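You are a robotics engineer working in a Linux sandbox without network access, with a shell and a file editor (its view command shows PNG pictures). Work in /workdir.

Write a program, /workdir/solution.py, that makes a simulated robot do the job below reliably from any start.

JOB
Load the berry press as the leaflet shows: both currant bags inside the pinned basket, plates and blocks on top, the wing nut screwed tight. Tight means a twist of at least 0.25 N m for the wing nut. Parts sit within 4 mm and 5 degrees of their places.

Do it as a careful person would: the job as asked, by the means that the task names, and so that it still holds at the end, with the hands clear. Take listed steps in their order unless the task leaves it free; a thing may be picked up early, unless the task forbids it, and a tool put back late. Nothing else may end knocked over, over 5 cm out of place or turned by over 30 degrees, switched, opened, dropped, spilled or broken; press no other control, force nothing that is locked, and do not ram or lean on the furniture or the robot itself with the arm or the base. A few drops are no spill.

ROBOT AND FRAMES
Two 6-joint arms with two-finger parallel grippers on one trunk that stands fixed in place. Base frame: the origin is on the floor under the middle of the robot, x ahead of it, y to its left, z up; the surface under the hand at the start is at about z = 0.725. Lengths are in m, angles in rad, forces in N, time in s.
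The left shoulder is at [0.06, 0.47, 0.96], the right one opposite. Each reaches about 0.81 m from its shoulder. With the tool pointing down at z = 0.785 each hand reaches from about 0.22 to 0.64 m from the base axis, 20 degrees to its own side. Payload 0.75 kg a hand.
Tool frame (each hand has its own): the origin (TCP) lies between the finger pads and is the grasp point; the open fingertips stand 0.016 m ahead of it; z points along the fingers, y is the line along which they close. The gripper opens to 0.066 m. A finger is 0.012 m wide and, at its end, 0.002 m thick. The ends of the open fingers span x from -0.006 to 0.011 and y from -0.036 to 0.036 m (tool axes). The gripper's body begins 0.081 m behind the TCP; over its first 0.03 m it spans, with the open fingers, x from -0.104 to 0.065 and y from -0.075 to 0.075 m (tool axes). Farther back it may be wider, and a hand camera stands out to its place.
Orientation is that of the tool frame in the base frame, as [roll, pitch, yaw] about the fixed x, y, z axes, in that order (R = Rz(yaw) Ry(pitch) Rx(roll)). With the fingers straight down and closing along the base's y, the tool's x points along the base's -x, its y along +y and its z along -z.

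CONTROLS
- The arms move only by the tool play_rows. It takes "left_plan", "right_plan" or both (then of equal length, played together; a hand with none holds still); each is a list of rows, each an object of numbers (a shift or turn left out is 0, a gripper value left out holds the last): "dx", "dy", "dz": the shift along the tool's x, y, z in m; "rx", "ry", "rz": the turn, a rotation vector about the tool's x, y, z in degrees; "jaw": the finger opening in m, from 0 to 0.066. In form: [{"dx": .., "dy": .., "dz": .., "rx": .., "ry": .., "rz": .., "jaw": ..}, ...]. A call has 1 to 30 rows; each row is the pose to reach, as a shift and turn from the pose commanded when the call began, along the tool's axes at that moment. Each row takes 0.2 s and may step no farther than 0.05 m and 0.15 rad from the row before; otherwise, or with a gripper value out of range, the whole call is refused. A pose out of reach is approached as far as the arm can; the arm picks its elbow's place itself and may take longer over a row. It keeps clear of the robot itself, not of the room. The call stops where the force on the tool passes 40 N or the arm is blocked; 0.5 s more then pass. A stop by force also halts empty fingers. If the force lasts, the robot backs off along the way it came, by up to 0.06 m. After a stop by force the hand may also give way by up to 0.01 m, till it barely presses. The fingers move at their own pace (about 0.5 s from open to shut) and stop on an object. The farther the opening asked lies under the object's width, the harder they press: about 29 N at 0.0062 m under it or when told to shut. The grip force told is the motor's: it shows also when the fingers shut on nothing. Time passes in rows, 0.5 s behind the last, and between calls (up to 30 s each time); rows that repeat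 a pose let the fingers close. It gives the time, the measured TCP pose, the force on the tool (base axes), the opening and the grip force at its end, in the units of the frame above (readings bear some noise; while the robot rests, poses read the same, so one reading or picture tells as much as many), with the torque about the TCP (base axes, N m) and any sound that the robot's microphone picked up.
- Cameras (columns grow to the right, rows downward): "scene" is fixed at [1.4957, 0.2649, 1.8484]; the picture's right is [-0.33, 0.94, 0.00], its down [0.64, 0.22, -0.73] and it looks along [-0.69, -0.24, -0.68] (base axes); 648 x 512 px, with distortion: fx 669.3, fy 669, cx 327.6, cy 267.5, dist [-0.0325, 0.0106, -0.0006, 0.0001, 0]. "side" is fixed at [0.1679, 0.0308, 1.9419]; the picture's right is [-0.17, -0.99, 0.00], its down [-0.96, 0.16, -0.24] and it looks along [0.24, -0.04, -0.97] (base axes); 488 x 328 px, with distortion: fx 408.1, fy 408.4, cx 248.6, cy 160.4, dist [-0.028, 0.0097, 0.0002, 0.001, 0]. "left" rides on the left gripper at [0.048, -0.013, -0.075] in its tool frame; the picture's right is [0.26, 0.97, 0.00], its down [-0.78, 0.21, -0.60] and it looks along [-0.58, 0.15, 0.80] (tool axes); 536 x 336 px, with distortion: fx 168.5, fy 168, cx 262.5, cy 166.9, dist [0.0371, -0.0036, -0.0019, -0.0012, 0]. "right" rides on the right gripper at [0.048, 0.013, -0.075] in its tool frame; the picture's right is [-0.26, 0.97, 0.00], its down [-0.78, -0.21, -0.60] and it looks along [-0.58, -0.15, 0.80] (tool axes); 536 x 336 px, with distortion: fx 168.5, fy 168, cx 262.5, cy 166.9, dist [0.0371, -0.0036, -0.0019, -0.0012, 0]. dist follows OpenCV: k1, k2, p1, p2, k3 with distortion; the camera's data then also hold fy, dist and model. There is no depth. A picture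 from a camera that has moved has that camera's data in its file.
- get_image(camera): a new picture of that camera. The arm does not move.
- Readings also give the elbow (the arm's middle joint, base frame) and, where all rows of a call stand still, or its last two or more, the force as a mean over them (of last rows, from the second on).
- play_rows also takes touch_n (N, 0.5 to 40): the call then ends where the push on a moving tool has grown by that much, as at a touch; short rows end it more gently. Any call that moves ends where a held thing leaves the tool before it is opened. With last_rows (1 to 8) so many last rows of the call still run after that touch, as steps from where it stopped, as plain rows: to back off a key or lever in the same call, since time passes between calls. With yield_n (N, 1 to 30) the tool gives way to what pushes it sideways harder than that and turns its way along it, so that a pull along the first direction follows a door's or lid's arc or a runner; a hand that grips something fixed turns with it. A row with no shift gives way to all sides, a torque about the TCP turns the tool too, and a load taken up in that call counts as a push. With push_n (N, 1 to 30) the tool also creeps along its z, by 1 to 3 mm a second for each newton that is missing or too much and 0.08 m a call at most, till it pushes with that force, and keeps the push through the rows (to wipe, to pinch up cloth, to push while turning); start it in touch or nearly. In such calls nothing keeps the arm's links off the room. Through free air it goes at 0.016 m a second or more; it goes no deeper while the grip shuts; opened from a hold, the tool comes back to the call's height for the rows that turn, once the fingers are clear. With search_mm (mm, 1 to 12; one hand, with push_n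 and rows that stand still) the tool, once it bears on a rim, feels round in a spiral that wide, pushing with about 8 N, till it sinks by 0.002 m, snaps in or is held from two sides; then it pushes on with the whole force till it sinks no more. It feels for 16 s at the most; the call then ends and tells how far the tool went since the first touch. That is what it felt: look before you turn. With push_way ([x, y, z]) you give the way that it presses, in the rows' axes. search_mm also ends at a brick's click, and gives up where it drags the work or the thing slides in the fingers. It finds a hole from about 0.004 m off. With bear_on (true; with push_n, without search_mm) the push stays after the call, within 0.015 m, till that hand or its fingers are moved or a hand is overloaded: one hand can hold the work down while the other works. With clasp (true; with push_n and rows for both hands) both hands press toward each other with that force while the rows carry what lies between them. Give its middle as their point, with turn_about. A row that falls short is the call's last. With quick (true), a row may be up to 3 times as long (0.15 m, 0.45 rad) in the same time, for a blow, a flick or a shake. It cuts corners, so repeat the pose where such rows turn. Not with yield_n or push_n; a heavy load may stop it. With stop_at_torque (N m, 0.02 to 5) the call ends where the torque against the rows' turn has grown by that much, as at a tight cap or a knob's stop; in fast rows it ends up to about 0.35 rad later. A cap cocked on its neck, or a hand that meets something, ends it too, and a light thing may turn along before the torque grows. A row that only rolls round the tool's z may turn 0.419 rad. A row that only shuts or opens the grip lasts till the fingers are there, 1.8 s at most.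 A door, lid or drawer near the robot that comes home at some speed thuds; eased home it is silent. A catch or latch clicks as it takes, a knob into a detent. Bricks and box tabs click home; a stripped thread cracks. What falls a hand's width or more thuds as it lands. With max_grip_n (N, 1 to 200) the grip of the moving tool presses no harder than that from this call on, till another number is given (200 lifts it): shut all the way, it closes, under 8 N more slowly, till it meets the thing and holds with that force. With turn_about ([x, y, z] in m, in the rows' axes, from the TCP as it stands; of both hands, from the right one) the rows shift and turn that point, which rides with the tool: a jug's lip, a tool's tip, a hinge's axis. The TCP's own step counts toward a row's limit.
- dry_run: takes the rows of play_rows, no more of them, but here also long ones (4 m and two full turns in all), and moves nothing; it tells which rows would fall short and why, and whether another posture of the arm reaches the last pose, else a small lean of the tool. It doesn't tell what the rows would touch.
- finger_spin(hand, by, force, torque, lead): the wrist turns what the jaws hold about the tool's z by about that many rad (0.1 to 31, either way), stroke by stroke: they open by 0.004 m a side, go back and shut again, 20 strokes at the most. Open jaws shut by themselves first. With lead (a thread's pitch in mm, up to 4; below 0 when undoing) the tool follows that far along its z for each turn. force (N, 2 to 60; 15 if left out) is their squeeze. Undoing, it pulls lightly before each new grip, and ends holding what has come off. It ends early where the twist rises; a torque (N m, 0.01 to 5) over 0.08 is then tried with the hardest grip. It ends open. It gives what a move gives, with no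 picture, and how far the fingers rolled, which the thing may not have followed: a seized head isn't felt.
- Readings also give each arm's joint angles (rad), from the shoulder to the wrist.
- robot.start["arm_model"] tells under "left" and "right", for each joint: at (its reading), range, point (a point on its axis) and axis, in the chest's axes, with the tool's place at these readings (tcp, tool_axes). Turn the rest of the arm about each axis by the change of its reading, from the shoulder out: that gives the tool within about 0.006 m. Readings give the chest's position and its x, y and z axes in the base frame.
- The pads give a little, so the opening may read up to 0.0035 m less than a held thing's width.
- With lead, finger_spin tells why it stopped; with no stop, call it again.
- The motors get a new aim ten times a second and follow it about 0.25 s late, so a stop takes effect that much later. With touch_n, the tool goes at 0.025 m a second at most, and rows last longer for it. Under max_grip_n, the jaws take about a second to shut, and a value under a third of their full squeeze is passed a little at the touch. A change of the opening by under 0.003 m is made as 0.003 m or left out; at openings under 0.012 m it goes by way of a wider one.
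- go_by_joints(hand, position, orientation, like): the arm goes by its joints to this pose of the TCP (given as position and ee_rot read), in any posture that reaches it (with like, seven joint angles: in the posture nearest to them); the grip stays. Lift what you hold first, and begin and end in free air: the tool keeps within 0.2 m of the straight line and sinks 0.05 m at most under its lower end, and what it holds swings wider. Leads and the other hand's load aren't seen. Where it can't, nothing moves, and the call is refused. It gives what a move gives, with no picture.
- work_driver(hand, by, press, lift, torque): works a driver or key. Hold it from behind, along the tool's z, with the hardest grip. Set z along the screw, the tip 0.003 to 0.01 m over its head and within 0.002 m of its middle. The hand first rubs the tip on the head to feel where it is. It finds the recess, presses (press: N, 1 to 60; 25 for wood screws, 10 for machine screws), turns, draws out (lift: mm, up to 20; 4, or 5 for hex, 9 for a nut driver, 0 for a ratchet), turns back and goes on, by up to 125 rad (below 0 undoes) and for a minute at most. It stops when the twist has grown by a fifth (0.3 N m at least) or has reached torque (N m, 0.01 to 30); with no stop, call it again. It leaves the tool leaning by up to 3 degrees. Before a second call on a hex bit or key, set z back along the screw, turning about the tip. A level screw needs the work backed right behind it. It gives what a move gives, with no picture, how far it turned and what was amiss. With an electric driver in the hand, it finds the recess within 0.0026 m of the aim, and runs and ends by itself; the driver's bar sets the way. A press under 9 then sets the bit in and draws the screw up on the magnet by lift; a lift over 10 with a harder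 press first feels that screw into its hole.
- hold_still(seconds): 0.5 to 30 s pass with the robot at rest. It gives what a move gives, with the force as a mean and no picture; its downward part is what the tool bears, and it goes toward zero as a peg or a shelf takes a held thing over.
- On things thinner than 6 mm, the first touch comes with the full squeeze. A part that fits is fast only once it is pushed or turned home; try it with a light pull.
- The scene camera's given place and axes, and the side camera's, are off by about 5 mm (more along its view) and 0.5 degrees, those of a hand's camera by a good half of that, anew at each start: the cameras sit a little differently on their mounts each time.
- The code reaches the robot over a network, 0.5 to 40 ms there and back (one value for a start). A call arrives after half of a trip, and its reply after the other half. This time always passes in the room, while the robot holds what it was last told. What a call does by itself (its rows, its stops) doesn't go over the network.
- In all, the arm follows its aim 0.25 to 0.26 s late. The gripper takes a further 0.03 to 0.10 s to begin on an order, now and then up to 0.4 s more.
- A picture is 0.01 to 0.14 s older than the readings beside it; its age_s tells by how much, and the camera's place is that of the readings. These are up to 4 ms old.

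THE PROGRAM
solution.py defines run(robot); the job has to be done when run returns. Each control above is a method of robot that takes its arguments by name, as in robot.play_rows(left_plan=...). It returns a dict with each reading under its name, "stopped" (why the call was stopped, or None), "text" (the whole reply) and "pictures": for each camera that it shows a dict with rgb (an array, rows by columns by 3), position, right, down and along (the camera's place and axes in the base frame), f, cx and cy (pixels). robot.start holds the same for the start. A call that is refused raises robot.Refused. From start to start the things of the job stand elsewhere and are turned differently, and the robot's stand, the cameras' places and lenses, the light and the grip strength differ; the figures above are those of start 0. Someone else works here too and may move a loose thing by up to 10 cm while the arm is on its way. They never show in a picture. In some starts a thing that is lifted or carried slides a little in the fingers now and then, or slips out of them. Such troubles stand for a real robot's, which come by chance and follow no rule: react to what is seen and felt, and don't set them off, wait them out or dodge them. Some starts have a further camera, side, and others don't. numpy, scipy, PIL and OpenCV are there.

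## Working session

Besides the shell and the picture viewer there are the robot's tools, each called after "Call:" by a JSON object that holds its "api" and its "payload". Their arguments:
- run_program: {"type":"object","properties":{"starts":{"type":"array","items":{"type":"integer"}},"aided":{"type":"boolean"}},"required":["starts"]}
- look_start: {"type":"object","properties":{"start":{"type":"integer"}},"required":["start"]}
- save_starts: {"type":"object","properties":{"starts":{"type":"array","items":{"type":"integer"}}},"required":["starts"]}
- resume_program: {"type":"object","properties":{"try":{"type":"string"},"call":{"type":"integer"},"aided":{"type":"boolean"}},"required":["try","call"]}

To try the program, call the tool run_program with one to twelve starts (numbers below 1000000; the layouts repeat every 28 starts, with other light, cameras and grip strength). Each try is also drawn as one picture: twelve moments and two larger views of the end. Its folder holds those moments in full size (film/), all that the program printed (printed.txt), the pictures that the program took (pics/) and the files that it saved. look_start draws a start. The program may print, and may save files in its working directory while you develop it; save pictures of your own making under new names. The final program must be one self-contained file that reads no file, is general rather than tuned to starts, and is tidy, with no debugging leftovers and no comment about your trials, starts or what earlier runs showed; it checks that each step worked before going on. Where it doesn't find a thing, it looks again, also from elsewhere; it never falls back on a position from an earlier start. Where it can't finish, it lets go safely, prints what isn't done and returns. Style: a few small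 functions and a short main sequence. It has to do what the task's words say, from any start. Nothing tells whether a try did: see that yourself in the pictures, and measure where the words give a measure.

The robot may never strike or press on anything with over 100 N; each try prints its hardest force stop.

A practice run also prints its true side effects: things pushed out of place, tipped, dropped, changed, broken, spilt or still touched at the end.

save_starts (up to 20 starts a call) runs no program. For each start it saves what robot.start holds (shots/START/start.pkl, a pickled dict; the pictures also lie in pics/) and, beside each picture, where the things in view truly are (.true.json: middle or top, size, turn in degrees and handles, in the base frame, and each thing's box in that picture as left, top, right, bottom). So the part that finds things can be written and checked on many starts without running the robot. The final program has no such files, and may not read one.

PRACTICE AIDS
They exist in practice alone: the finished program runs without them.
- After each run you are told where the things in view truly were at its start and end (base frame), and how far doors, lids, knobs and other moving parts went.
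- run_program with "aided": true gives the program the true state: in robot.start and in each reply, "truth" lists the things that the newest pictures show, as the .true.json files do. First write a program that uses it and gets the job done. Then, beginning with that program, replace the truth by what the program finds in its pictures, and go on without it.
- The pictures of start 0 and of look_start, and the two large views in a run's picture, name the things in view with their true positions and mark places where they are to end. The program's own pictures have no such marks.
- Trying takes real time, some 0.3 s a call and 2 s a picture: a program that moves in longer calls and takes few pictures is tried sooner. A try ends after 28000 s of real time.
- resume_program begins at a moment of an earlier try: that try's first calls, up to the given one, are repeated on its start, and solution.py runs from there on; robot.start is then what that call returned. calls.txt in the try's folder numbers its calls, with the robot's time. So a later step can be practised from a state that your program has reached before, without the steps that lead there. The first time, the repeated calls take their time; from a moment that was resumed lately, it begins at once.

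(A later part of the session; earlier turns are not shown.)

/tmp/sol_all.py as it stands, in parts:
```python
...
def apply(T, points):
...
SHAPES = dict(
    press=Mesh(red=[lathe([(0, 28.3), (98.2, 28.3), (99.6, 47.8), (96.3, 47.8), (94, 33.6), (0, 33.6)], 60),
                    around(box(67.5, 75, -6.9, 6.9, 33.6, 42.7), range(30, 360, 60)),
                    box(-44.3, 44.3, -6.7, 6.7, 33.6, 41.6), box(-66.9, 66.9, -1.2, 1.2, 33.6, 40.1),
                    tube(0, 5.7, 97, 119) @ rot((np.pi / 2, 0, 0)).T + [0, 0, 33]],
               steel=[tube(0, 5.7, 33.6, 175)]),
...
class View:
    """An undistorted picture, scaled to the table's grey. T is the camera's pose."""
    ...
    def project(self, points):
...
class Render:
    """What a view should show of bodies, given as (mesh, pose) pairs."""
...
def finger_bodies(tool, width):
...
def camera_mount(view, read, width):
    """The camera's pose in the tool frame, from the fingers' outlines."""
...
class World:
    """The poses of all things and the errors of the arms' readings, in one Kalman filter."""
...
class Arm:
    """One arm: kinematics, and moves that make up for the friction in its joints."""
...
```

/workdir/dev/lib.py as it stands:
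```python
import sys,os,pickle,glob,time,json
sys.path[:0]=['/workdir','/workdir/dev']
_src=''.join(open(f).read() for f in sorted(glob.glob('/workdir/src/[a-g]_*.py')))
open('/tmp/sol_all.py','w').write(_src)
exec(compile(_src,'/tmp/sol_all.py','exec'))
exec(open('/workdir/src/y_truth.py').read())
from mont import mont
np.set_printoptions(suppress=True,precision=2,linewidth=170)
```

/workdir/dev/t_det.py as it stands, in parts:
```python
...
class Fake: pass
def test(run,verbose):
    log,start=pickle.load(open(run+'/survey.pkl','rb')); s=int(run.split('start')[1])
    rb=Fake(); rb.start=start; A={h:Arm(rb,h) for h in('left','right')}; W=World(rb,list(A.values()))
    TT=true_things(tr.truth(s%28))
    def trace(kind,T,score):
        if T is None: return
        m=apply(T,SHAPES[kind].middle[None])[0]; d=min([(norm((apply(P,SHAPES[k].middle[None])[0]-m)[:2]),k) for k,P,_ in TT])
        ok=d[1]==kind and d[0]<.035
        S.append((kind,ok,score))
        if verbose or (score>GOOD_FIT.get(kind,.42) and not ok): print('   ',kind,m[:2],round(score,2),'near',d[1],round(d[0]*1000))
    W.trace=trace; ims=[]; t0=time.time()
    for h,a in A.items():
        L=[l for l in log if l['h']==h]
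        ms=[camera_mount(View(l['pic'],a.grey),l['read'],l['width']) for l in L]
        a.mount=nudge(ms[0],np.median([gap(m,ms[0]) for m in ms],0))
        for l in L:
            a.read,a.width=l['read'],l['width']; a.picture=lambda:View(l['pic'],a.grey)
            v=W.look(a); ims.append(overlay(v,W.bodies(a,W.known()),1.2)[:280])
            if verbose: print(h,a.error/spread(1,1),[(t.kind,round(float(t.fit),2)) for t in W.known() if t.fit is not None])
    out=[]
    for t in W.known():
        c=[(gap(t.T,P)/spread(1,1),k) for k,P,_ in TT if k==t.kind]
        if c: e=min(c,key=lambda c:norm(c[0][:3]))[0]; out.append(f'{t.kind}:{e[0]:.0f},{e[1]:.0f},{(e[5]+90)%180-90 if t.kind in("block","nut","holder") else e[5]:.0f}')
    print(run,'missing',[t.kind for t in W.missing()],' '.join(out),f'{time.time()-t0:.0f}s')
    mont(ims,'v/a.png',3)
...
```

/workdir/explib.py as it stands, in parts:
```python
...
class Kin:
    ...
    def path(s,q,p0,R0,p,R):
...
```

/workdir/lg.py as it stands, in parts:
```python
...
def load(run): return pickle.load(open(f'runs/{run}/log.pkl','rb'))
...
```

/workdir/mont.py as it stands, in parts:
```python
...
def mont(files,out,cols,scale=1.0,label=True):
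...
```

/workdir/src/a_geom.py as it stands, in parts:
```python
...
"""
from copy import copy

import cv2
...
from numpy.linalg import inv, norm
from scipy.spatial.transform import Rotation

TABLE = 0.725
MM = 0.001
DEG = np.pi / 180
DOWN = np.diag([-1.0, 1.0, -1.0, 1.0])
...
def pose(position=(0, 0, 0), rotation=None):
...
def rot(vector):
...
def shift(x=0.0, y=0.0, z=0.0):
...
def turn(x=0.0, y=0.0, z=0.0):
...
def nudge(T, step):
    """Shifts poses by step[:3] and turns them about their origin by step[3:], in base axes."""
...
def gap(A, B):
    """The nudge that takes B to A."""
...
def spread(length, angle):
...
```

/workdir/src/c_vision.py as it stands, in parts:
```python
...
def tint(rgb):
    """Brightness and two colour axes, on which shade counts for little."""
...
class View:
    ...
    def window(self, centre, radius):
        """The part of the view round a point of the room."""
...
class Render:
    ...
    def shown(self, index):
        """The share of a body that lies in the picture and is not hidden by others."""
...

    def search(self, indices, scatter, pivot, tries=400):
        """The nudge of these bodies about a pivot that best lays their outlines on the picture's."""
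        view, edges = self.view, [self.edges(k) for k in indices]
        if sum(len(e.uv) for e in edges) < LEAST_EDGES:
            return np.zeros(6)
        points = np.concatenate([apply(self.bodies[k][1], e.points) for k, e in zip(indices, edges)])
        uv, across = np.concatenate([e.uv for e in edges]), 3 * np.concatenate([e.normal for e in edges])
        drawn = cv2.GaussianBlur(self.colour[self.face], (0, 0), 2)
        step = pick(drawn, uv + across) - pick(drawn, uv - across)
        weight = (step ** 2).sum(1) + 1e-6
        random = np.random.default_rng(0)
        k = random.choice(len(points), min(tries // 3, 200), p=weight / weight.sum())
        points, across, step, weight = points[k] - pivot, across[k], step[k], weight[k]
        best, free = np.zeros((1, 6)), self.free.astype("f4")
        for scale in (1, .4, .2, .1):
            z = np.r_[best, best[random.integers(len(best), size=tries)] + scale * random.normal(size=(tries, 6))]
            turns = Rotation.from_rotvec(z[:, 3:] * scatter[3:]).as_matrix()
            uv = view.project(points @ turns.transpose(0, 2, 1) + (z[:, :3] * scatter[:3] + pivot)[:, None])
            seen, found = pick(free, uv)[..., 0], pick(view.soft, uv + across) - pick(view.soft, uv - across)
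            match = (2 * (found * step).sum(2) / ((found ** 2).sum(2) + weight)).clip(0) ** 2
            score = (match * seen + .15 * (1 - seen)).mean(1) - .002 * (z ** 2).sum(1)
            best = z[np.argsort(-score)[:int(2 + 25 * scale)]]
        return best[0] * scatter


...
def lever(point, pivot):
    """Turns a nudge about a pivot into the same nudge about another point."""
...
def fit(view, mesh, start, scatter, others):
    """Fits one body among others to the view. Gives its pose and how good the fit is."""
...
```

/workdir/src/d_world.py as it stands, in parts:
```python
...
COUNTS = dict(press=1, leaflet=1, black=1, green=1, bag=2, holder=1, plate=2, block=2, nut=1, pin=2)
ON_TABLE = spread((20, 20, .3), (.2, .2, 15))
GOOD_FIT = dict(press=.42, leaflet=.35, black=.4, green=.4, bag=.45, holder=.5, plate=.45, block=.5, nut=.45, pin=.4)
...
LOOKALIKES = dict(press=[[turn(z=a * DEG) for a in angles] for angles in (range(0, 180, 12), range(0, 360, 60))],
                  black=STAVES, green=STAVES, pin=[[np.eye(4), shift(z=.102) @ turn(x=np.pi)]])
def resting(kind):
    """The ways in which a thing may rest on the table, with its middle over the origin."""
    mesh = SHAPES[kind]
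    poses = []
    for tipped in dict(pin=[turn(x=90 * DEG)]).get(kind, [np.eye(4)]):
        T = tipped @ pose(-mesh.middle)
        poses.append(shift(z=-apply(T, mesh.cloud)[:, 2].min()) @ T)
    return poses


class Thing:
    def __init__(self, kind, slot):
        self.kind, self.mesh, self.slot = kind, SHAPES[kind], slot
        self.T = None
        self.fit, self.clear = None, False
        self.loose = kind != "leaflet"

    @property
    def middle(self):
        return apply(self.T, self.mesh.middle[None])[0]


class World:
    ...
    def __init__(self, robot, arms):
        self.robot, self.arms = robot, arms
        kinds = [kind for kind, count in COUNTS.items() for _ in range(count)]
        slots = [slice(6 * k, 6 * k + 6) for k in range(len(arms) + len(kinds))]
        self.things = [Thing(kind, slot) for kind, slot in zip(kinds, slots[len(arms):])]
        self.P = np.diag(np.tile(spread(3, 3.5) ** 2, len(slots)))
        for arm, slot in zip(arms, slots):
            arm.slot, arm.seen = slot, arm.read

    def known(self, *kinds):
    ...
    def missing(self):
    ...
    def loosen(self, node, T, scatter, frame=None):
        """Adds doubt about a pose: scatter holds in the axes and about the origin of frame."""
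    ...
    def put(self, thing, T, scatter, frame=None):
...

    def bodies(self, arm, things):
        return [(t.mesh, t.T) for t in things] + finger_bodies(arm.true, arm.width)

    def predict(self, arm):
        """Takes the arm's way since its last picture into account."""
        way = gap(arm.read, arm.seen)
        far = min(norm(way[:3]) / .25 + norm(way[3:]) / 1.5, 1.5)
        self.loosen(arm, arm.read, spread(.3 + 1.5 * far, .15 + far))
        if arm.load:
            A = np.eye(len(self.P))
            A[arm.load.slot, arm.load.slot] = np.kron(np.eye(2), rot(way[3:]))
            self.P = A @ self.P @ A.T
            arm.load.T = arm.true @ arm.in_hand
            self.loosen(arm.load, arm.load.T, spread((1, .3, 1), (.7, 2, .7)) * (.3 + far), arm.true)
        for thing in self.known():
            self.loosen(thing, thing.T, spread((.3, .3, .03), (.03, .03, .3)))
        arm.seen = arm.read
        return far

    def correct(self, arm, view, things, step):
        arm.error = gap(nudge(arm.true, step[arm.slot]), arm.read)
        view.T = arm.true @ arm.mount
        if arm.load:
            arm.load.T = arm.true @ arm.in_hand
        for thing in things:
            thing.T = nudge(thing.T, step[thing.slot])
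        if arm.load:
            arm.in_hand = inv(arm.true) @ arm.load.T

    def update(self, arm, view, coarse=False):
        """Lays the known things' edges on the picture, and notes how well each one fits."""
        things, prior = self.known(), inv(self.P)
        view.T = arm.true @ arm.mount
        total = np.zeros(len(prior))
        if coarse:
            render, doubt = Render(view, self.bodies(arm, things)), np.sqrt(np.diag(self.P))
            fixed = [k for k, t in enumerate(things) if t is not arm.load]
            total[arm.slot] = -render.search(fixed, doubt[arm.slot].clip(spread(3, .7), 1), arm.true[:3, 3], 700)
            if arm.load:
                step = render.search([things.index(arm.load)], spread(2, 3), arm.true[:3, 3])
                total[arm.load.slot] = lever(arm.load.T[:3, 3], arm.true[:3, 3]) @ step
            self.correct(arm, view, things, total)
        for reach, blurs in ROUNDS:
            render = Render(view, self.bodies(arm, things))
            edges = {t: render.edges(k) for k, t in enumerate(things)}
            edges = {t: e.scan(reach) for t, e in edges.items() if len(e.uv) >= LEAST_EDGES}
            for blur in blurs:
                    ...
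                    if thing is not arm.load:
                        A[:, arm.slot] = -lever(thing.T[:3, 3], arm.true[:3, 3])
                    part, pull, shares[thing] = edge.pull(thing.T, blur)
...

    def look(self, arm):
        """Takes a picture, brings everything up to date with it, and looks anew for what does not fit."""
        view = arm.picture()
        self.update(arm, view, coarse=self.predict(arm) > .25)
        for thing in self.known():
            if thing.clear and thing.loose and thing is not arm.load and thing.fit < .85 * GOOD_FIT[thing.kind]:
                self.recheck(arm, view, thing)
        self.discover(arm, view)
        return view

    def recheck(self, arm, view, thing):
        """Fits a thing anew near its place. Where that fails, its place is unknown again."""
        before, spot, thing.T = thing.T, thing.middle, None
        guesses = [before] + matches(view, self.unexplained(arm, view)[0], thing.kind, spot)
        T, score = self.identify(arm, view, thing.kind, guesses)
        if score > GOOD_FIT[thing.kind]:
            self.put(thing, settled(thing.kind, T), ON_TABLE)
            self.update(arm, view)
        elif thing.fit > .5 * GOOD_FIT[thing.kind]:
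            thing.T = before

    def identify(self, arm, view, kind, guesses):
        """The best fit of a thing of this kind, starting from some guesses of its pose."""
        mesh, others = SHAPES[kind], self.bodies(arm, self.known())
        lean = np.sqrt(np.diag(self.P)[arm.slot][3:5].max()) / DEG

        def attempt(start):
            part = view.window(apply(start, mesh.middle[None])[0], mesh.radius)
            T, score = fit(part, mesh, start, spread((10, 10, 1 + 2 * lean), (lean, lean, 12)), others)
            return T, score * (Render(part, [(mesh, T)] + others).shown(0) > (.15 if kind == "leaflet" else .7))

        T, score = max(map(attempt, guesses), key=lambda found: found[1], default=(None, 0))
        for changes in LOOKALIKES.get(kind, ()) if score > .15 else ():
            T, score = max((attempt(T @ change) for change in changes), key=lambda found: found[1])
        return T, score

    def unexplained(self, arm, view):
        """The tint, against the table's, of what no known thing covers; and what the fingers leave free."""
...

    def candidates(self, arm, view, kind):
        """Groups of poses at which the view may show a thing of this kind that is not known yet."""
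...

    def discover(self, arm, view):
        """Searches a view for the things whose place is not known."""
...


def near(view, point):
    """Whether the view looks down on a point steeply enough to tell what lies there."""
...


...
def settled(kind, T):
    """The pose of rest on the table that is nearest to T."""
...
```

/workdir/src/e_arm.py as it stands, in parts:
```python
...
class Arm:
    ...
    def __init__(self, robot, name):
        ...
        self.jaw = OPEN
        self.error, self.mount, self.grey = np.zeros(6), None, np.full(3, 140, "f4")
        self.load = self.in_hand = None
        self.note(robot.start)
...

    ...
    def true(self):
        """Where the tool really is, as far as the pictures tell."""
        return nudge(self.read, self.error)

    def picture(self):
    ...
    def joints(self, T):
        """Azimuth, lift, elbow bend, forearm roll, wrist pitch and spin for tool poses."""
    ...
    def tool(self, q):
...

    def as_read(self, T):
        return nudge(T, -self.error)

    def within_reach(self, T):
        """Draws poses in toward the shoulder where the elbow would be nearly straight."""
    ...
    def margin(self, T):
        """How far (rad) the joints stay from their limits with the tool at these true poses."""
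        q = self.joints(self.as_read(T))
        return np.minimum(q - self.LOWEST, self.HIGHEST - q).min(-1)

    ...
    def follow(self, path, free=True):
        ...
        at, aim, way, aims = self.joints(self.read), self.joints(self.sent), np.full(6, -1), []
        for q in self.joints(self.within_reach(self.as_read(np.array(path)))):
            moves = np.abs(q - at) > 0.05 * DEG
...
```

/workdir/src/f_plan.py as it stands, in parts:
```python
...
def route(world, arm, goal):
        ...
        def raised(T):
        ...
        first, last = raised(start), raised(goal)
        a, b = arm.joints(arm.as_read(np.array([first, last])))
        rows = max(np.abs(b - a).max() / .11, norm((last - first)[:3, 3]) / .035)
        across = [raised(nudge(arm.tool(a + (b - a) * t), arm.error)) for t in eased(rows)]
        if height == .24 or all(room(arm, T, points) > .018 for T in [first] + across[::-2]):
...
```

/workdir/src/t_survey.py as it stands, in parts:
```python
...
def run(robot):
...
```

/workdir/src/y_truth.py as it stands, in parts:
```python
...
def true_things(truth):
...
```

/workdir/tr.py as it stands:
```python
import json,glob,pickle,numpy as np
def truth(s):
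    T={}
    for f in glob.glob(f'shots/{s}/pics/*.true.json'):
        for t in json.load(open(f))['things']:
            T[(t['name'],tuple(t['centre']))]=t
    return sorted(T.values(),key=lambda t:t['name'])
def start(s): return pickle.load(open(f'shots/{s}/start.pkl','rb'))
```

```bash
cd /workdir; export OMP_NUM_THREADS=1; python - <<'EOF'
import tr
for s in list(range(28))+[49,77]:
    T=tr.truth(s)
    T=T['things'] if isinstance(T,dict) else T
    print(s,[(t['centre'][2],t.get('tilt')) for t in T if t['name']=='locking pin'],[(t['name'],t.get('tilt')) for t in T if t.get('tilt') and t['name']!='locking pin'], sorted({t['name'] for t in T}-{'berry press','black-banded basket half','green-banded basket half','currant bag','pressing plate','pressing block','locking pin','wing nut','pin holder','leaflet'}))
for t in (tr.truth(21)['things'] if isinstance(tr.truth(21),dict) else tr.truth(21)):
    if 'pin' in t['name']: print(t)
EOF
python - <<'EOF'
import sys; sys.path[:0]=['/workdir/dev']
from lib import *
log,start=pickle.load(open('runs/014_start21/survey.pkl','rb'))
mont([cv2.resize(l['pic']['rgb'][:230,100:436,::-1],None,fx=2.4,fy=2.4,interpolation=cv2.INTER_CUBIC) for l in log[:4]],'v/a.png',2)
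EOF
```

```text
0 [(0.733, 90), (0.733, 90)] [] []
1 [(0.733, 90), (0.733, 90)] [] []
2 [(0.733, 90), (0.733, 90)] [] []
3 [(0.733, 90), (0.733, 90)] [] []
4 [(0.733, 90), (0.733, 90)] [] []
5 [(0.733, 90), (0.733, 90)] [] []
6 [(0.733, 90), (0.733, 90)] [] []
7 [(0.733, 90), (0.733, 90)] [] []
8 [(0.733, 90), (0.733, 90)] [] []
9 [(0.733, 90), (0.733, 90)] [] []
10 [(0.733, 90), (0.733, 90)] [] []
11 [(0.733, 90), (0.733, 90)] [] []
12 [(0.733, 90), (0.733, 90)] [] []
13 [(0.733, 90), (0.733, 90)] [] []
14 [(0.733, 90), (0.733, 90)] [] []
15 [(0.733, 90), (0.733, 90)] [] []
16 [(0.733, 90), (0.733, 90)] [] []
17 [(0.733, 90), (0.733, 90)] [] []
18 [(0.733, 90), (0.733, 90)] [] []
19 [(0.733, 90), (0.733, 90)] [] []
20 [(0.733, 90), (0.733, 90)] [] []
21 [(0.733, 90), (0.754, 25)] [] []
22 [(0.733, 90), (0.733, 90)] [] []
23 [(0.733, 90), (0.733, 90)] [] []
24 [(0.733, 90), (0.733, 90)] [] []
25 [(0.733, 90), (0.733, 90)] [] []
26 [(0.733, 90), (0.733, 90)] [] []
27 [(0.733, 90), (0.733, 90)] [] []
49 [(0.733, 90), (0.754, 25)] [] []
77 [(0.733, 90), (0.754, 25)] [] []
{'name': 'locking pin', 'centre': [0.359, 0.119, 0.733], 'size': [0.016, 0.016, 0.062], 'yaw': -90.0, 'tilt': 90, 'foot_top_z': [0.725, 0.741], 'box': [288, 79, 305, 114]}
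{'name': 'locking pin', 'centre': [0.317, 0.316, 0.754], 'size': [0.016, 0.016, 0.062], 'yaw': -155.0, 'tilt': 25, 'foot_top_z': [0.721, 0.787], 'box': [390, 96, 432, 109]}
{'name': 'pin holder', 'centre': [0.278, 0.356, 0.742], 'size': [0.09, 0.05, 0.034], 'yaw': -23.0, 'tilt': 0, 'foot_top_z': [0.725, 0.759], 'box': [399, 49, 486, 119]}
```

View /workdir/v/a.png

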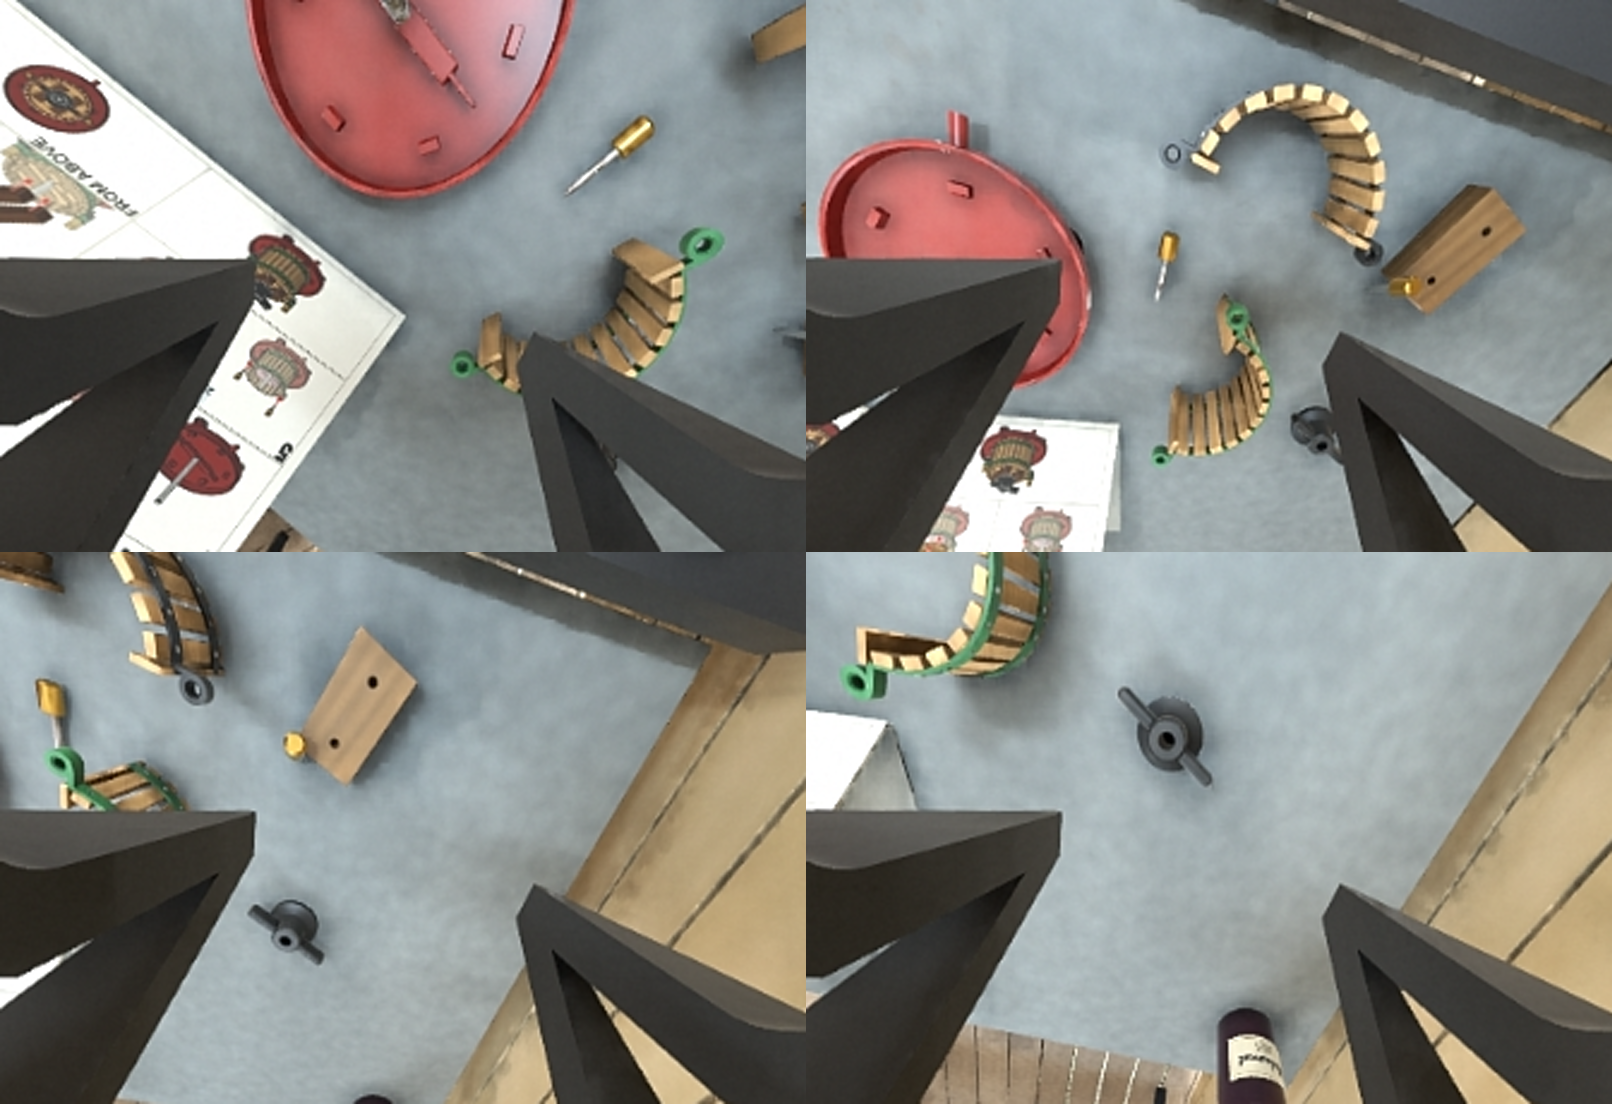

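```bash
cd /workdir; export OMP_NUM_THREADS=1; python - <<'EOF'
import sys; sys.path[:0]=['/workdir/dev']
from lib import *
log,start=pickle.load(open('runs/014_start21/survey.pkl','rb'))
ims=[]
l=log[0]; v=View(l['pic'],np.full(3,140,'f4'))
for w in (.066,.03,0.0):
    r=Render(v,finger_bodies(l['read'],w)); im=np.dstack([r.free*200]*3).astype('u1')
    for d in (.05,.1,.2,.3):
        for x in (0,-.03,-.06,-.1):
            u=v.project(apply(l['read'],np.array([[x,0,d]])))[0]; cv2.circle(im,tuple(int(a) for a in u),2,(0,0,255) if x==0 else (255,0,0),-1)
    ims.append(im)
mont(ims,'v/a.png',3)
EOF
```

```text
(no output)
```

View /workdir/v/a.png

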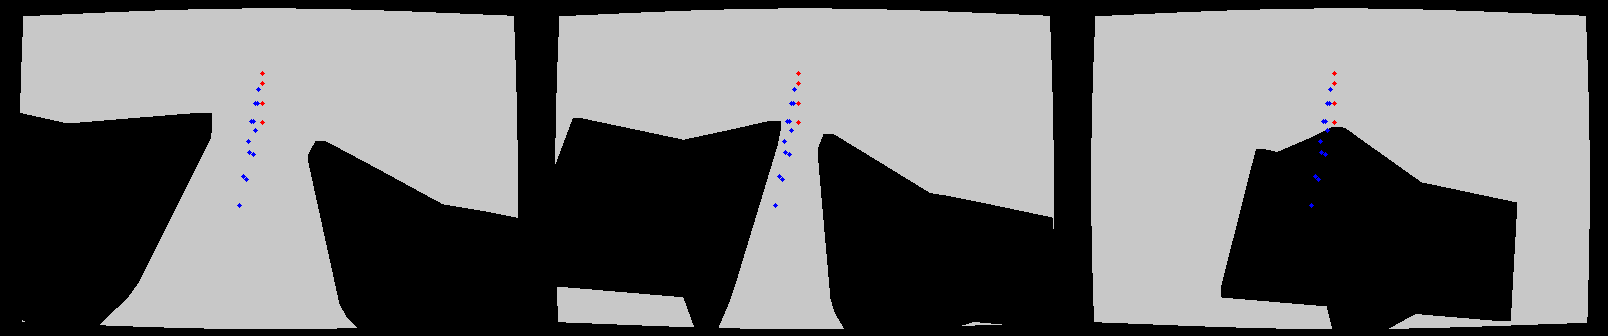

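```bash
cd /workdir; export OMP_NUM_THREADS=1; python - <<'EOF'
import re
def sub(f,a,b,cnt=1):
    s=open(f).read(); assert a in s,(f,a); open(f,'w').write(s.replace(a,b,cnt))
E='src/e_arm.py'
sub(E,'''        self.error, self.mount, self.grey = np.zeros(6), None, np.full(3, 140, "f4")
''','''        self.errors = np.zeros(12)  # Offsets of the six joints, and a nudge of the tool for all else.
        self.mount, self.grey = None, np.full(3, 140, "f4")
''')
sub(E,'''        return nudge(self.read, self.error)
''','''        return self.reached(self.joints(self.read))
''')
sub(E,'''    def as_read(self, T):
        return nudge(T, -self.error)
''','''    def reached(self, readings):
        return nudge(self.tool(readings + self.errors[:6]), self.errors[6:])

    def readings(self, T):
        """What the joints read with the tool at these true poses, or as near to them as it reaches."""
        return self.joints(self.within_reach(nudge(T, -self.errors[6:]))) - self.errors[:6]

    def sway(self, T):
        """How each of the errors nudges the tool at a pose."""
        q = self.joints(T)
        return np.c_[np.transpose([gap(self.tool(q + 1e-5 * e), self.tool(q)) / 1e-5 for e in np.eye(6)]), np.eye(6)]
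''')
sub(E,'''        q = self.joints(self.as_read(T))
        return np''','''        q = self.joints(T) - self.errors[:6]
        return np''')
sub(E,"for q in self.joints(self.within_reach(self.as_read(np.array(path)))):","for q in self.readings(np.array(path)):")
F='src/f_plan.py'
sub(F,"a, b = arm.joints(arm.as_read(np.array([first, last])))","a, b = arm.readings(np.array([first, last]))")
sub(F,"raised(nudge(arm.tool(a + (b - a) * t), arm.error))","raised(arm.reached(a + (b - a) * t))")
D='src/d_world.py'
sub(D,'''        slots = [slice(6 * k, 6 * k + 6) for k in range(len(arms) + len(kinds))]
        self.things = [Thing(kind, slot) for kind, slot in zip(kinds, slots[len(arms):])]
        self.P = np.diag(np.tile(spread(3, 3.5) ** 2, len(slots)))
        for arm, slot in zip(arms, slots):
            arm.slot, arm.seen = slot, arm.read
''','''        self.things = [Thing(kind, slice(24 + 6 * k, 30 + 6 * k)) for k, kind in enumerate(kinds)]
        self.P = np.eye(24 + 6 * len(kinds))
        self.hints = []
        for k, arm in enumerate(arms):
            arm.slot, arm.seen = slice(12 * k, 12 * k + 12), arm.read
            # The joints' offsets nearly cancel at the tool, in the middle of its workspace.
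            S = arm.sway(shift(.5, .2 * arm.side, TABLE + .1) @ DOWN)[:3, :6] / (3 * MM)
            self.P[arm.slot, arm.slot] = block_diag(inv(np.eye(6) / (3 * DEG) ** 2 + S.T @ S), np.diag(WOBBLE ** 2))
''')
sub(D,'''ON_TABLE = spread''','''WOBBLE = spread(1.5, .4)
ON_TABLE = spread''')
sub(D,'''        self.loosen(arm, arm.read, spread(.3 + 1.5 * far, .15 + far))
        if arm.load:
            A = np.eye(len(self.P))
            A[arm.load.slot, arm.load.slot] = np.kron(np.eye(2), rot(way[3:]))
            self.P = A @ self.P @ A.T
            arm.load.T = arm.true @ arm.in_hand
''','''        kept, wobble, A = .96 * np.exp(-far), slice(arm.slot.start + 6, arm.slot.stop), np.eye(len(self.P))
        arm.errors[6:] *= kept
        A[wobble] *= kept
        if arm.load:
            A[arm.load.slot, arm.load.slot] = np.kron(np.eye(2), rot(way[3:]))
        self.P = A @ self.P @ A.T
        self.P[wobble, wobble] += np.diag(WOBBLE ** 2) * (1 - kept ** 2)
        if arm.load:
            arm.load.T = arm.true @ arm.in_hand
''')
sub(D,"arm.error = gap(nudge(arm.true, step[arm.slot]), arm.read)","arm.errors += step[arm.slot]")
sub(D,'''        total = np.zeros(len(prior))
        if coarse:
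            render, doubt = Render(view, self.bodies(arm, things)), np.sqrt(np.diag(self.P))
            fixed = [k for k, t in enumerate(things) if t is not arm.load]
            total[arm.slot] = -render.search(fixed, doubt[arm.slot].clip(spread(3, .7), 1), arm.true[:3, 3], 700)
''','''        total, S = np.zeros(len(prior)), arm.sway(arm.read)
        if coarse:
            render, doubt = Render(view, self.bodies(arm, things)), self.doubt(arm)
            fixed = [k for k, t in enumerate(things) if t is not arm.load]
            step = render.search(fixed, np.sqrt(np.diag(doubt)) + spread(1.5, .2), arm.true[:3, 3], 700)
            total[arm.slot] = -self.P[arm.slot, arm.slot] @ S.T @ np.linalg.solve(doubt, step)
''')
sub(D,"A[:, arm.slot] = -lever(thing.T[:3, 3], arm.true[:3, 3])","A[:, arm.slot] = -lever(thing.T[:3, 3], arm.read[:3, 3]) @ S")
sub(D,'''    def bodies(self''','''    def doubt(self, arm):
        """The covariance of the tool's pose."""
        S = arm.sway(arm.read)
        return S @ self.P[arm.slot, arm.slot] @ S.T

    def bodies(self''')
s=open(D).read()
a=s.index('    def look(self, arm):'); b=s.index('    def unexplained(')
s=s[:a]+'''    def look(self, arm):
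        """Takes a picture, brings everything up to date with it, and looks anew for what does not fit."""
        view = arm.picture()
        self.update(arm, view, coarse=self.predict(arm) > .25)
        doubtful = {t: (t.T, t.middle) for t in self.known()
                    if t.clear and t.loose and t is not arm.load and t.fit < .85 * GOOD_FIT[t.kind]}
        for thing in doubtful:
            thing.T = None
        self.discover(arm, view, [(thing.kind, [T]) for thing, (T, _) in doubtful.items()])
        for thing, (T, spot) in doubtful.items():
            if thing.T is None and thing.fit > .5 * GOOD_FIT[thing.kind] and not self.taken(spot):
                thing.T = T
        return view

    def taken(self, spot):
        return any(norm((spot - t.middle)[:2]) < .02 for t in self.known())

    def identify(self, arm, view, kind, guesses):
        """The best fit of a thing of this kind, starting from some guesses of its pose."""
        mesh, others = SHAPES[kind], self.bodies(arm, self.known())
        lean = np.sqrt(np.diag(self.doubt(arm))[3:5].max()) / DEG

        def attempt(start):
            part = view.window(apply(start, mesh.middle[None])[0], mesh.radius)
            T, score = fit(part, mesh, start, spread((10, 10, 1 + 2 * lean), (lean, lean, 12)), others)
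            render = Render(part, [(mesh, T)] + others)
            whole = render.shown(0) > (.15 if kind == "leaflet" else .7)
            return Find(score * whole, render.gain(0), kind, T)

        best = max(map(attempt, guesses), key=attrgetter("score"), default=Find(0, 0, kind, None))
        for changes in LOOKALIKES.get(kind, ()) if best.score > .15 else ():
            best = max((attempt(best.T @ change) for change in changes), key=attrgetter("score"))
        return best

'''+s[b:]
a=s.index('    def discover(self, arm, view):'); b=s.index('def near(')
s=s[:a]+'''    def discover(self, arm, view, leads=()):
        """Searches a view for things whose place is not known. What explains most of a spot gets it."""
        kinds = [kind for kind in COUNTS if any(t.kind == kind for t in self.missing())]
        leads = [*leads] + [(kind, guesses) for kind in kinds for guesses in self.candidates(arm, view, kind)]
        finds = [self.identify(arm, view, *lead) for lead in leads]
        claimed, count = [], len(self.known())
        for find in sorted(finds, key=lambda find: -find.gain * find.score):
            wanted = [t for t in self.missing() if t.kind == find.kind]
            if find.score < .6 * GOOD_FIT[find.kind] or not wanted:
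                continue
            spot = apply(find.T, SHAPES[find.kind].middle[None])[0]
            if self.taken(spot) or any(norm(spot - other) < .03 for other in claimed):
                continue
            claimed.append(spot)
            if find.score > GOOD_FIT[find.kind]:
                self.put(wanted[0], settled(find.kind, find.T), ON_TABLE)
            else:
                self.hints.append((find.score / GOOD_FIT[find.kind], find.kind, spot))
        if len(self.known()) > count:
            self.update(arm, view)


'''+s[b:]
s=s.replace('''class Thing:''','''Find = namedtuple("Find", "score gain kind T")


class Thing:''')
s=s.replace('''dict(pin=[turn(x=90 * DEG)])''','''dict(pin=[turn(x=90 * DEG), turn(x=25 * DEG)])''')
open(D,'w').write(s)
sub('src/a_geom.py','from copy import copy\n','from collections import namedtuple\nfrom copy import copy\nfrom operator import attrgetter\n')
sub('src/a_geom.py','from scipy.spatial','from scipy.linalg import block_diag\nfrom scipy.spatial')
sub('src/c_vision.py','''    def search(self''','''    def gain(self, index):
        """How many pixels a body explains better than the bare table does."""
        mask = (self.body[self.face] == index) & self.free
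        body, table = [np.exp(-((self.view.tint[mask] - colour) ** 2).sum(1) / .06).sum()
                       for colour in (self.colour[self.face[mask]], self.colour[0])]
        return body - table

    def search(self''')
T='dev/t_det.py'
sub(T,"W.trace=trace;","""ident=W.identify
    def identify(*a):
        f=ident(*a); trace(f.kind,f.T,f.score,f.gain); return f
    W.identify=identify;""")
sub(T,"def trace(kind,T,score):","def trace(kind,T,score,gain):")
sub(T,"if verbose or (score","if (verbose and score>.25) or (score")
sub(T,"round(score,2),'near'","round(score,2),round(gain),'near'")
sub(T,"a.error/spread(1,1)","a.errors[:6]/DEG")
EOF
(python dev/t_det.py 0 runs/014_start{0,7,15} > /tmp/o1 2>&1 &  python dev/t_det.py 0 runs/014_start{17,21,26} > /tmp/o2 2>&1; wait); cut -c1-250 /tmp/o1 /tmp/o2
```

```text
    leaflet [ 0.82 -0.  ] 0.61 5117 near black 226
runs/014_start0 missing ['block'] press:2,9,179 black:-7,5,-0 green:-3,5,-1 bag:-5,8,0 bag:-9,0,1 holder:-5,4,0 plate:-9,-1,1 plate:-12,1,0 block:-3,-2,-1 nut:-5,5,-0 pin:-5,5,0 pin:5,-56,-51 24s
    block [ 0.31 -0.19] 0.74 795 near block 36
runs/014_start7 missing ['black', 'bag', 'pin', 'pin'] press:-6,3,1 leaflet:-18,2,-0 green:-11,-1,0 bag:-18,5,0 holder:-14,0,-0 plate:-13,5,-1 plate:-17,5,2 block:-12,9,-1 block:-13,7,-1 nut:-14,-1,0 17s
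    leaflet [ 0.87 -0.14] 0.5 5315 near press 293
runs/014_start15 missing ['pin', 'pin'] press:8,9,-1 black:-5,9,-0 green:-2,10,0 bag:-2,-0,-2 bag:-5,-1,-3 holder:-4,11,-1 plate:-4,4,-1 plate:-8,-1,-0 block:1,1,-2 block:-7,-0,1 nut:-6,10,-0 22s
press true [0.46 0.47 0.53 0.55 0.56 0.57 0.59 0.62] false []
leaflet true [0.66] false [0.5  0.61]
black true [0.47 0.47] false [0.1  0.12 0.27 0.33]
green true [0.4  0.42 0.43] false [0.05 0.08 0.39]
bag true [0.29 0.34 0.41 0.48 0.56 0.61 0.63 0.63 0.67] false [0.2  0.21 0.21 0.21]
holder true [0.26 0.68 0.7  0.76] false [0.21 0.21 0.31 0.44]
plate true [0.55 0.56 0.6  0.61 0.68 0.68] false [0.26 0.29 0.35 0.41]
block true [0.56 0.68 0.73 0.74] false [0.48 0.48 0.49 0.74]
nut true [0.59 0.61 0.63] false [0.16 0.18 0.19 0.23]
pin true [0.04 0.45 0.48 0.61] false [0.2  0.23 0.26 0.31]
    block [ 0.35 -0.46] 0.51 207 near plate 24
runs/014_start17 missing ['block', 'pin'] press:-2,12,1 leaflet:-11,3,1 black:-10,-3,-0 green:-8,-5,-0 bag:-3,-2,1 bag:-6,1,-1 holder:-8,-5,-1 plate:-3,5,-0 plate:-10,7,0 block:-0,3,0 nut:-10,-10,-1 pin:-35,-32,28 27s
    black [0.44 0.2 ] 0.4 703 near green 9
runs/014_start21 missing ['press', 'leaflet', 'pin'] black:-3,-1,-0 green:-5,-3,-0 bag:-4,-0,1 bag:-4,0,1 holder:-4,-1,0 plate:-5,-0,-0 plate:-4,-1,-1 block:-4,0,0 block:-4,-1,-0 nut:-5,-1,1 pin:-5,-2,-0 23s
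    leaflet [ 0.82 -0.03] 0.61 5066 near bag 193
runs/014_start26 missing ['pin', 'pin'] press:-8,2,2 black:-7,2,1 green:-9,1,-0 bag:-7,1,0 bag:-13,-4,-0 holder:-8,0,-1 plate:-9,-7,1 plate:-9,-1,0 block:-9,-0,0 block:-8,-4,2 nut:-9,0,-1 24s
press true [0.37 0.42 0.52 0.52 0.54 0.58 0.59 0.59 0.65] false [0.06 0.29]
leaflet true [0.43] false [0.11 0.61]
black true [0.49 0.49 0.5 ] false [0.03 0.05 0.4 ]
green true [0.42 0.48 0.48] false [0.07 0.3  0.35 0.35]
bag true [0.   0.45 0.5  0.5  0.5  0.56 0.64 0.64 0.64 0.67 0.67] false [0.22 0.24 0.25 0.26]
holder true [0.69 0.7  0.76] false [0.23 0.24 0.25 0.32]
plate true [0.48 0.51 0.52 0.57 0.59 0.6  0.61 0.61 0.63 0.67] false [0.27 0.31 0.33 0.39]
block true [0.   0.42 0.55 0.66 0.66 0.66 0.69 0.74 0.75] false [0.41 0.41 0.44 0.51]
nut true [0.6  0.64 0.66] false [0.16 0.21 0.23 0.24]
pin true [0.21 0.4  0.49 0.61] false [0.23 0.23 0.25 0.27]
```

```bash
cd /workdir; export OMP_NUM_THREADS=1; cat > dev/t_bias.py <<'EOF'
from lib import *
import tr
class Fake: pass
R=[]
def test(run):
    log,start=pickle.load(open(run+'/survey.pkl','rb')); s=int(run.split('start')[1])
    rb=Fake(); rb.start=start; A={h:Arm(rb,h) for h in('left','right')}; W=World(rb,list(A.values()))
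    TT=true_things(tr.truth(s%28))
    def truth():
        for t in W.things: t.T=None
        for k,P,_ in TT:
            if k=='leaflet': continue
            t=[t for t in W.missing() if t.kind==k][0]; W.put(t,P,spread((.4,.4,.2),(.1,.1,.5)))
    for h,a in A.items():
        L=[l for l in log if l['h']==h]
        ms=[camera_mount(View(l['pic'],a.grey),l['read'],l['width']) for l in L]
        a.mount=nudge(ms[0],np.median([gap(m,ms[0]) for m in ms],0))
        for l in L+L:
            truth(); a.read,a.width=l['read'],l['width']; v=View(l['pic'],a.grey); a.grey=v.grey
            W.predict(a); W.update(a,v,True)
            if len([1 for x in R if x is None])>-1 and l.get('done'):
                for t in W.known():
                    if not t.clear: continue
                    part=v.window(t.middle,t.mesh.radius)
                    T,sc=fit(part,t.mesh,t.T,spread(30,(.1,.1,3)),W.bodies(a,[o for o in W.known() if o is not t]))
                    d=apply(T,t.mesh.middle[None])[0]-t.middle; way=t.middle-v.T[:3,3]
                    R.append((t.kind,s,d@way/norm(way)**2*100,np.arctan2(norm(way[:2]),-way[2])/DEG,sc))
            l['done']=1
        print(s,h,a.errors[:6]/DEG,a.errors[6:]/spread(1,1))
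for r in sys.argv[1:]: test(r)
for k in COUNTS:
    x=np.array([r[2:] for r in R if r[0]==k])
    if len(x): print(k,len(x),'depth% med',np.median(x[:,0]).round(1),'sd',x[:,0].std().round(1),'steep',np.median(x[x[:,1]<25,0]).round(1),'oblique',np.median(x[x[:,1]>=25,0]).round(1),'score',np.percentile(x[:,2],[0,20,50,100]))
EOF
python dev/t_bias.py runs/014_start{0,7,15,17,21,26} 2>&1 | cut -c1-200
```

```text
0 left [-0.46  0.2   0.    0.52 -0.22  0.36] [ 0.32  0.81 -0.21  0.13 -0.04  0.14]
0 right [-0.48 -0.18 -0.46  1.23  0.96  1.23] [ 0.15  0.12  0.76 -0.13 -0.04 -0.18]
7 left [-0.61 -0.26 -0.56  1.61  0.52 -0.9 ] [ 0.08  0.09  0.04  0.05 -0.02  0.03]
7 right [-0.12 -0.51 -0.76 -0.13  1.16  3.25] [ 1.   -0.23 -0.39 -0.08 -0.1  -0.1 ]
15 left [ 0.02  1.09  1.93 -0.56 -2.37  1.88] [ 0.23  0.9  -0.84 -0.03 -0.21  0.12]
15 right [-2.49 -0.31 -0.85  6.25  1.43 -2.81] [ 0.43 -0.39  0.35  0.28  0.06  0.06]
17 left [-1.54 -1.28 -1.67  4.43  1.35 -0.97] [ 1.12 -0.08  0.16  0.12 -0.19  0.08]
17 right [ 0.57 -0.09 -0.39 -1.25  0.27  0.59] [-0.41 -0.15 -0.14 -0.31  0.14 -0.08]
21 left [ 1.41 -0.54 -1.26 -2.65  2.68  0.63] [ 0.24  0.01 -0.14 -0.01 -0.01 -0.02]
21 right [-2.11  0.35  0.14  4.88  0.86 -2.44] [-0.1   0.27  0.28  0.08  0.02  0.02]
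26 left [-0.67 -1.68 -2.38  2.89  3.31 -0.54] [ 0.73 -0.56  0.31 -0.07 -0.17  0.1 ]
26 right [ 0.88 -0.9  -1.39 -2.71  1.53  1.77] [-0.14  0.45  1.69  0.    0.06  0.  ]
press 17 depth% med -0.1 sd 0.4 steep 0.2 oblique -0.3 score [0.46 0.55 0.59 0.66]
black 12 depth% med -0.3 sd 0.6 steep -0.2 oblique -0.3 score [0.46 0.48 0.5  0.59]
green 13 depth% med 0.1 sd 0.4 steep 0.4 oblique 0.0 score [0.4  0.43 0.48 0.53]
bag 26 depth% med 1.4 sd 1.0 steep 0.3 oblique 1.5 score [0.57 0.63 0.66 0.73]
holder 14 depth% med -0.4 sd 0.4 steep -0.6 oblique -0.3 score [0.63 0.68 0.72 0.78]
plate 28 depth% med 0.1 sd 0.6 steep 0.7 oblique -0.0 score [0.5  0.59 0.62 0.7 ]
block 26 depth% med -0.1 sd 1.4 steep -1.4 oblique 0.3 score [0.52 0.68 0.71 0.79]
nut 16 depth% med -0.1 sd 0.9 steep -1.0 oblique 0.3 score [0.58 0.6  0.62 0.68]
pin 34 depth% med 1.3 sd 1.6 steep 1.6 oblique 1.1 score [0.29 0.44 0.55 0.7 ]
```

```bash
cd /workdir; export OMP_NUM_THREADS=1; python dev/t_det.py 1 runs/014_start7 2>&1 | cut -c1-200 | head -60
```

```text
    press [ 0.46 -0.03] 0.59 5283 near press 6
    holder [0.34 0.33] 0.76 1908 near holder 7
    holder [0.26 0.23] 0.31 1756 near green 63
    plate [0.35 0.34] 0.26 986 near holder 7
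    block [0.33 0.31] 0.33 502 near holder 21
    block [0.26 0.21] 0.28 873 near green 54
    nut [0.47 0.18] 0.63 391 near nut 8
left [-0.43 -2.01 -1.94  1.15  2.52 -0.52] [('press', 0.46), ('holder', 0.73), ('nut', 0.63)]
    black [0.3 0.2] 0.33 1164 near green 14
    green [0.3 0.2] 0.4 1339 near green 14
    block [0.34 0.2 ] 0.28 301 near green 38
    block [ 0.31 -0.19] 0.74 795 near block 36
left [-0.37 -1.95 -1.86  0.96  3.13 -0.28] [('press', 0.51), ('green', 0.38), ('holder', 0.72), ('block', 0.75), ('nut', 0.47)]
left [-0.53 -2.04 -1.87  1.39  2.37 -1.09] [('press', 0.21), ('green', 0.47), ('holder', 0.67)]
left [-0.59 -2.08 -1.98  1.55  2.48 -1.21] [('press', 0.11), ('nut', 0.58)]
left [-0.59 -2.08 -1.98  1.55  2.48 -1.21] []
    leaflet [ 0.72 -0.07] 0.66 8897 near leaflet 18
    block [0.67 0.02] 0.27 188 near leaflet 114
left [-0.57 -2.17 -2.07  1.5   2.58 -1.27] [('leaflet', 0.67)]
    block [ 0.22 -0.19] 0.28 508 near plate 16
    block [ 0.31 -0.32] 0.74 465 near block 28
right [-0.18 -1.4  -1.13  1.31  1.2   5.35] [('press', 0.39), ('leaflet', 0.56), ('block', 0.71), ('block', 0.71)]
    bag [ 0.51 -0.28] 0.63 345 near bag 32
    bag [ 0.42 -0.26] 0.41 297 near bag 26
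    plate [ 0.21 -0.2 ] 0.68 950 near plate 18
right [-0.31 -1.19 -0.67  1.65  0.86  4.09] [('press', 0.44), ('leaflet', 0.62), ('green', 0.56), ('bag', 0.63), ('plate', 0.65), ('block', 0.65), ('block', 0.71), ('nut', 0.65)]
    plate [ 0.49 -0.42] 0.61 299 near plate 25
    pin [ 0.43 -0.44] 0.31 0 near plate 79
right [-0.34 -1.01 -0.56  1.45  1.58  3.78] [('press', 0.14), ('leaflet', 0.6), ('bag', 0.64), ('plate', 0.45), ('plate', 0.61), ('block', 0.66), ('block', 0.67)]
right [-0.22 -1.62 -1.59  1.19  2.43  3.78] [('press', 0.11), ('leaflet', 0.64), ('bag', 0.57), ('plate', 0.61)]
right [-0.27 -1.77 -1.8   1.15  2.58  3.51] [('leaflet', 0.73)]
right [-0.18 -1.9  -2.15  1.01  2.96  3.7 ] [('leaflet', 0.56), ('bag', 0.7), ('plate', 0.59)]
runs/014_start7 missing ['black', 'bag', 'pin', 'pin'] press:-6,3,1 leaflet:-18,2,-0 green:-11,-1,0 bag:-18,5,0 holder:-14,0,-0 plate:-13,5,-1 plate:-17,5,2 block:-12,9,-1 block:-13,7,-1 nut:-14,-1,0 
press true [0.59] false []
leaflet true [0.66] false []
black true [] false [0.02 0.33]
green true [0.4] false []
bag true [0.41 0.63] false [0.12 0.16 0.19 0.19]
holder true [0.76] false [0.31]
plate true [0.61 0.68] false [0.2  0.23 0.26]
block true [0.74] false [0.28 0.28 0.33 0.74]
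nut true [0.63] false []
pin true [] false [0.11 0.12 0.31]
```

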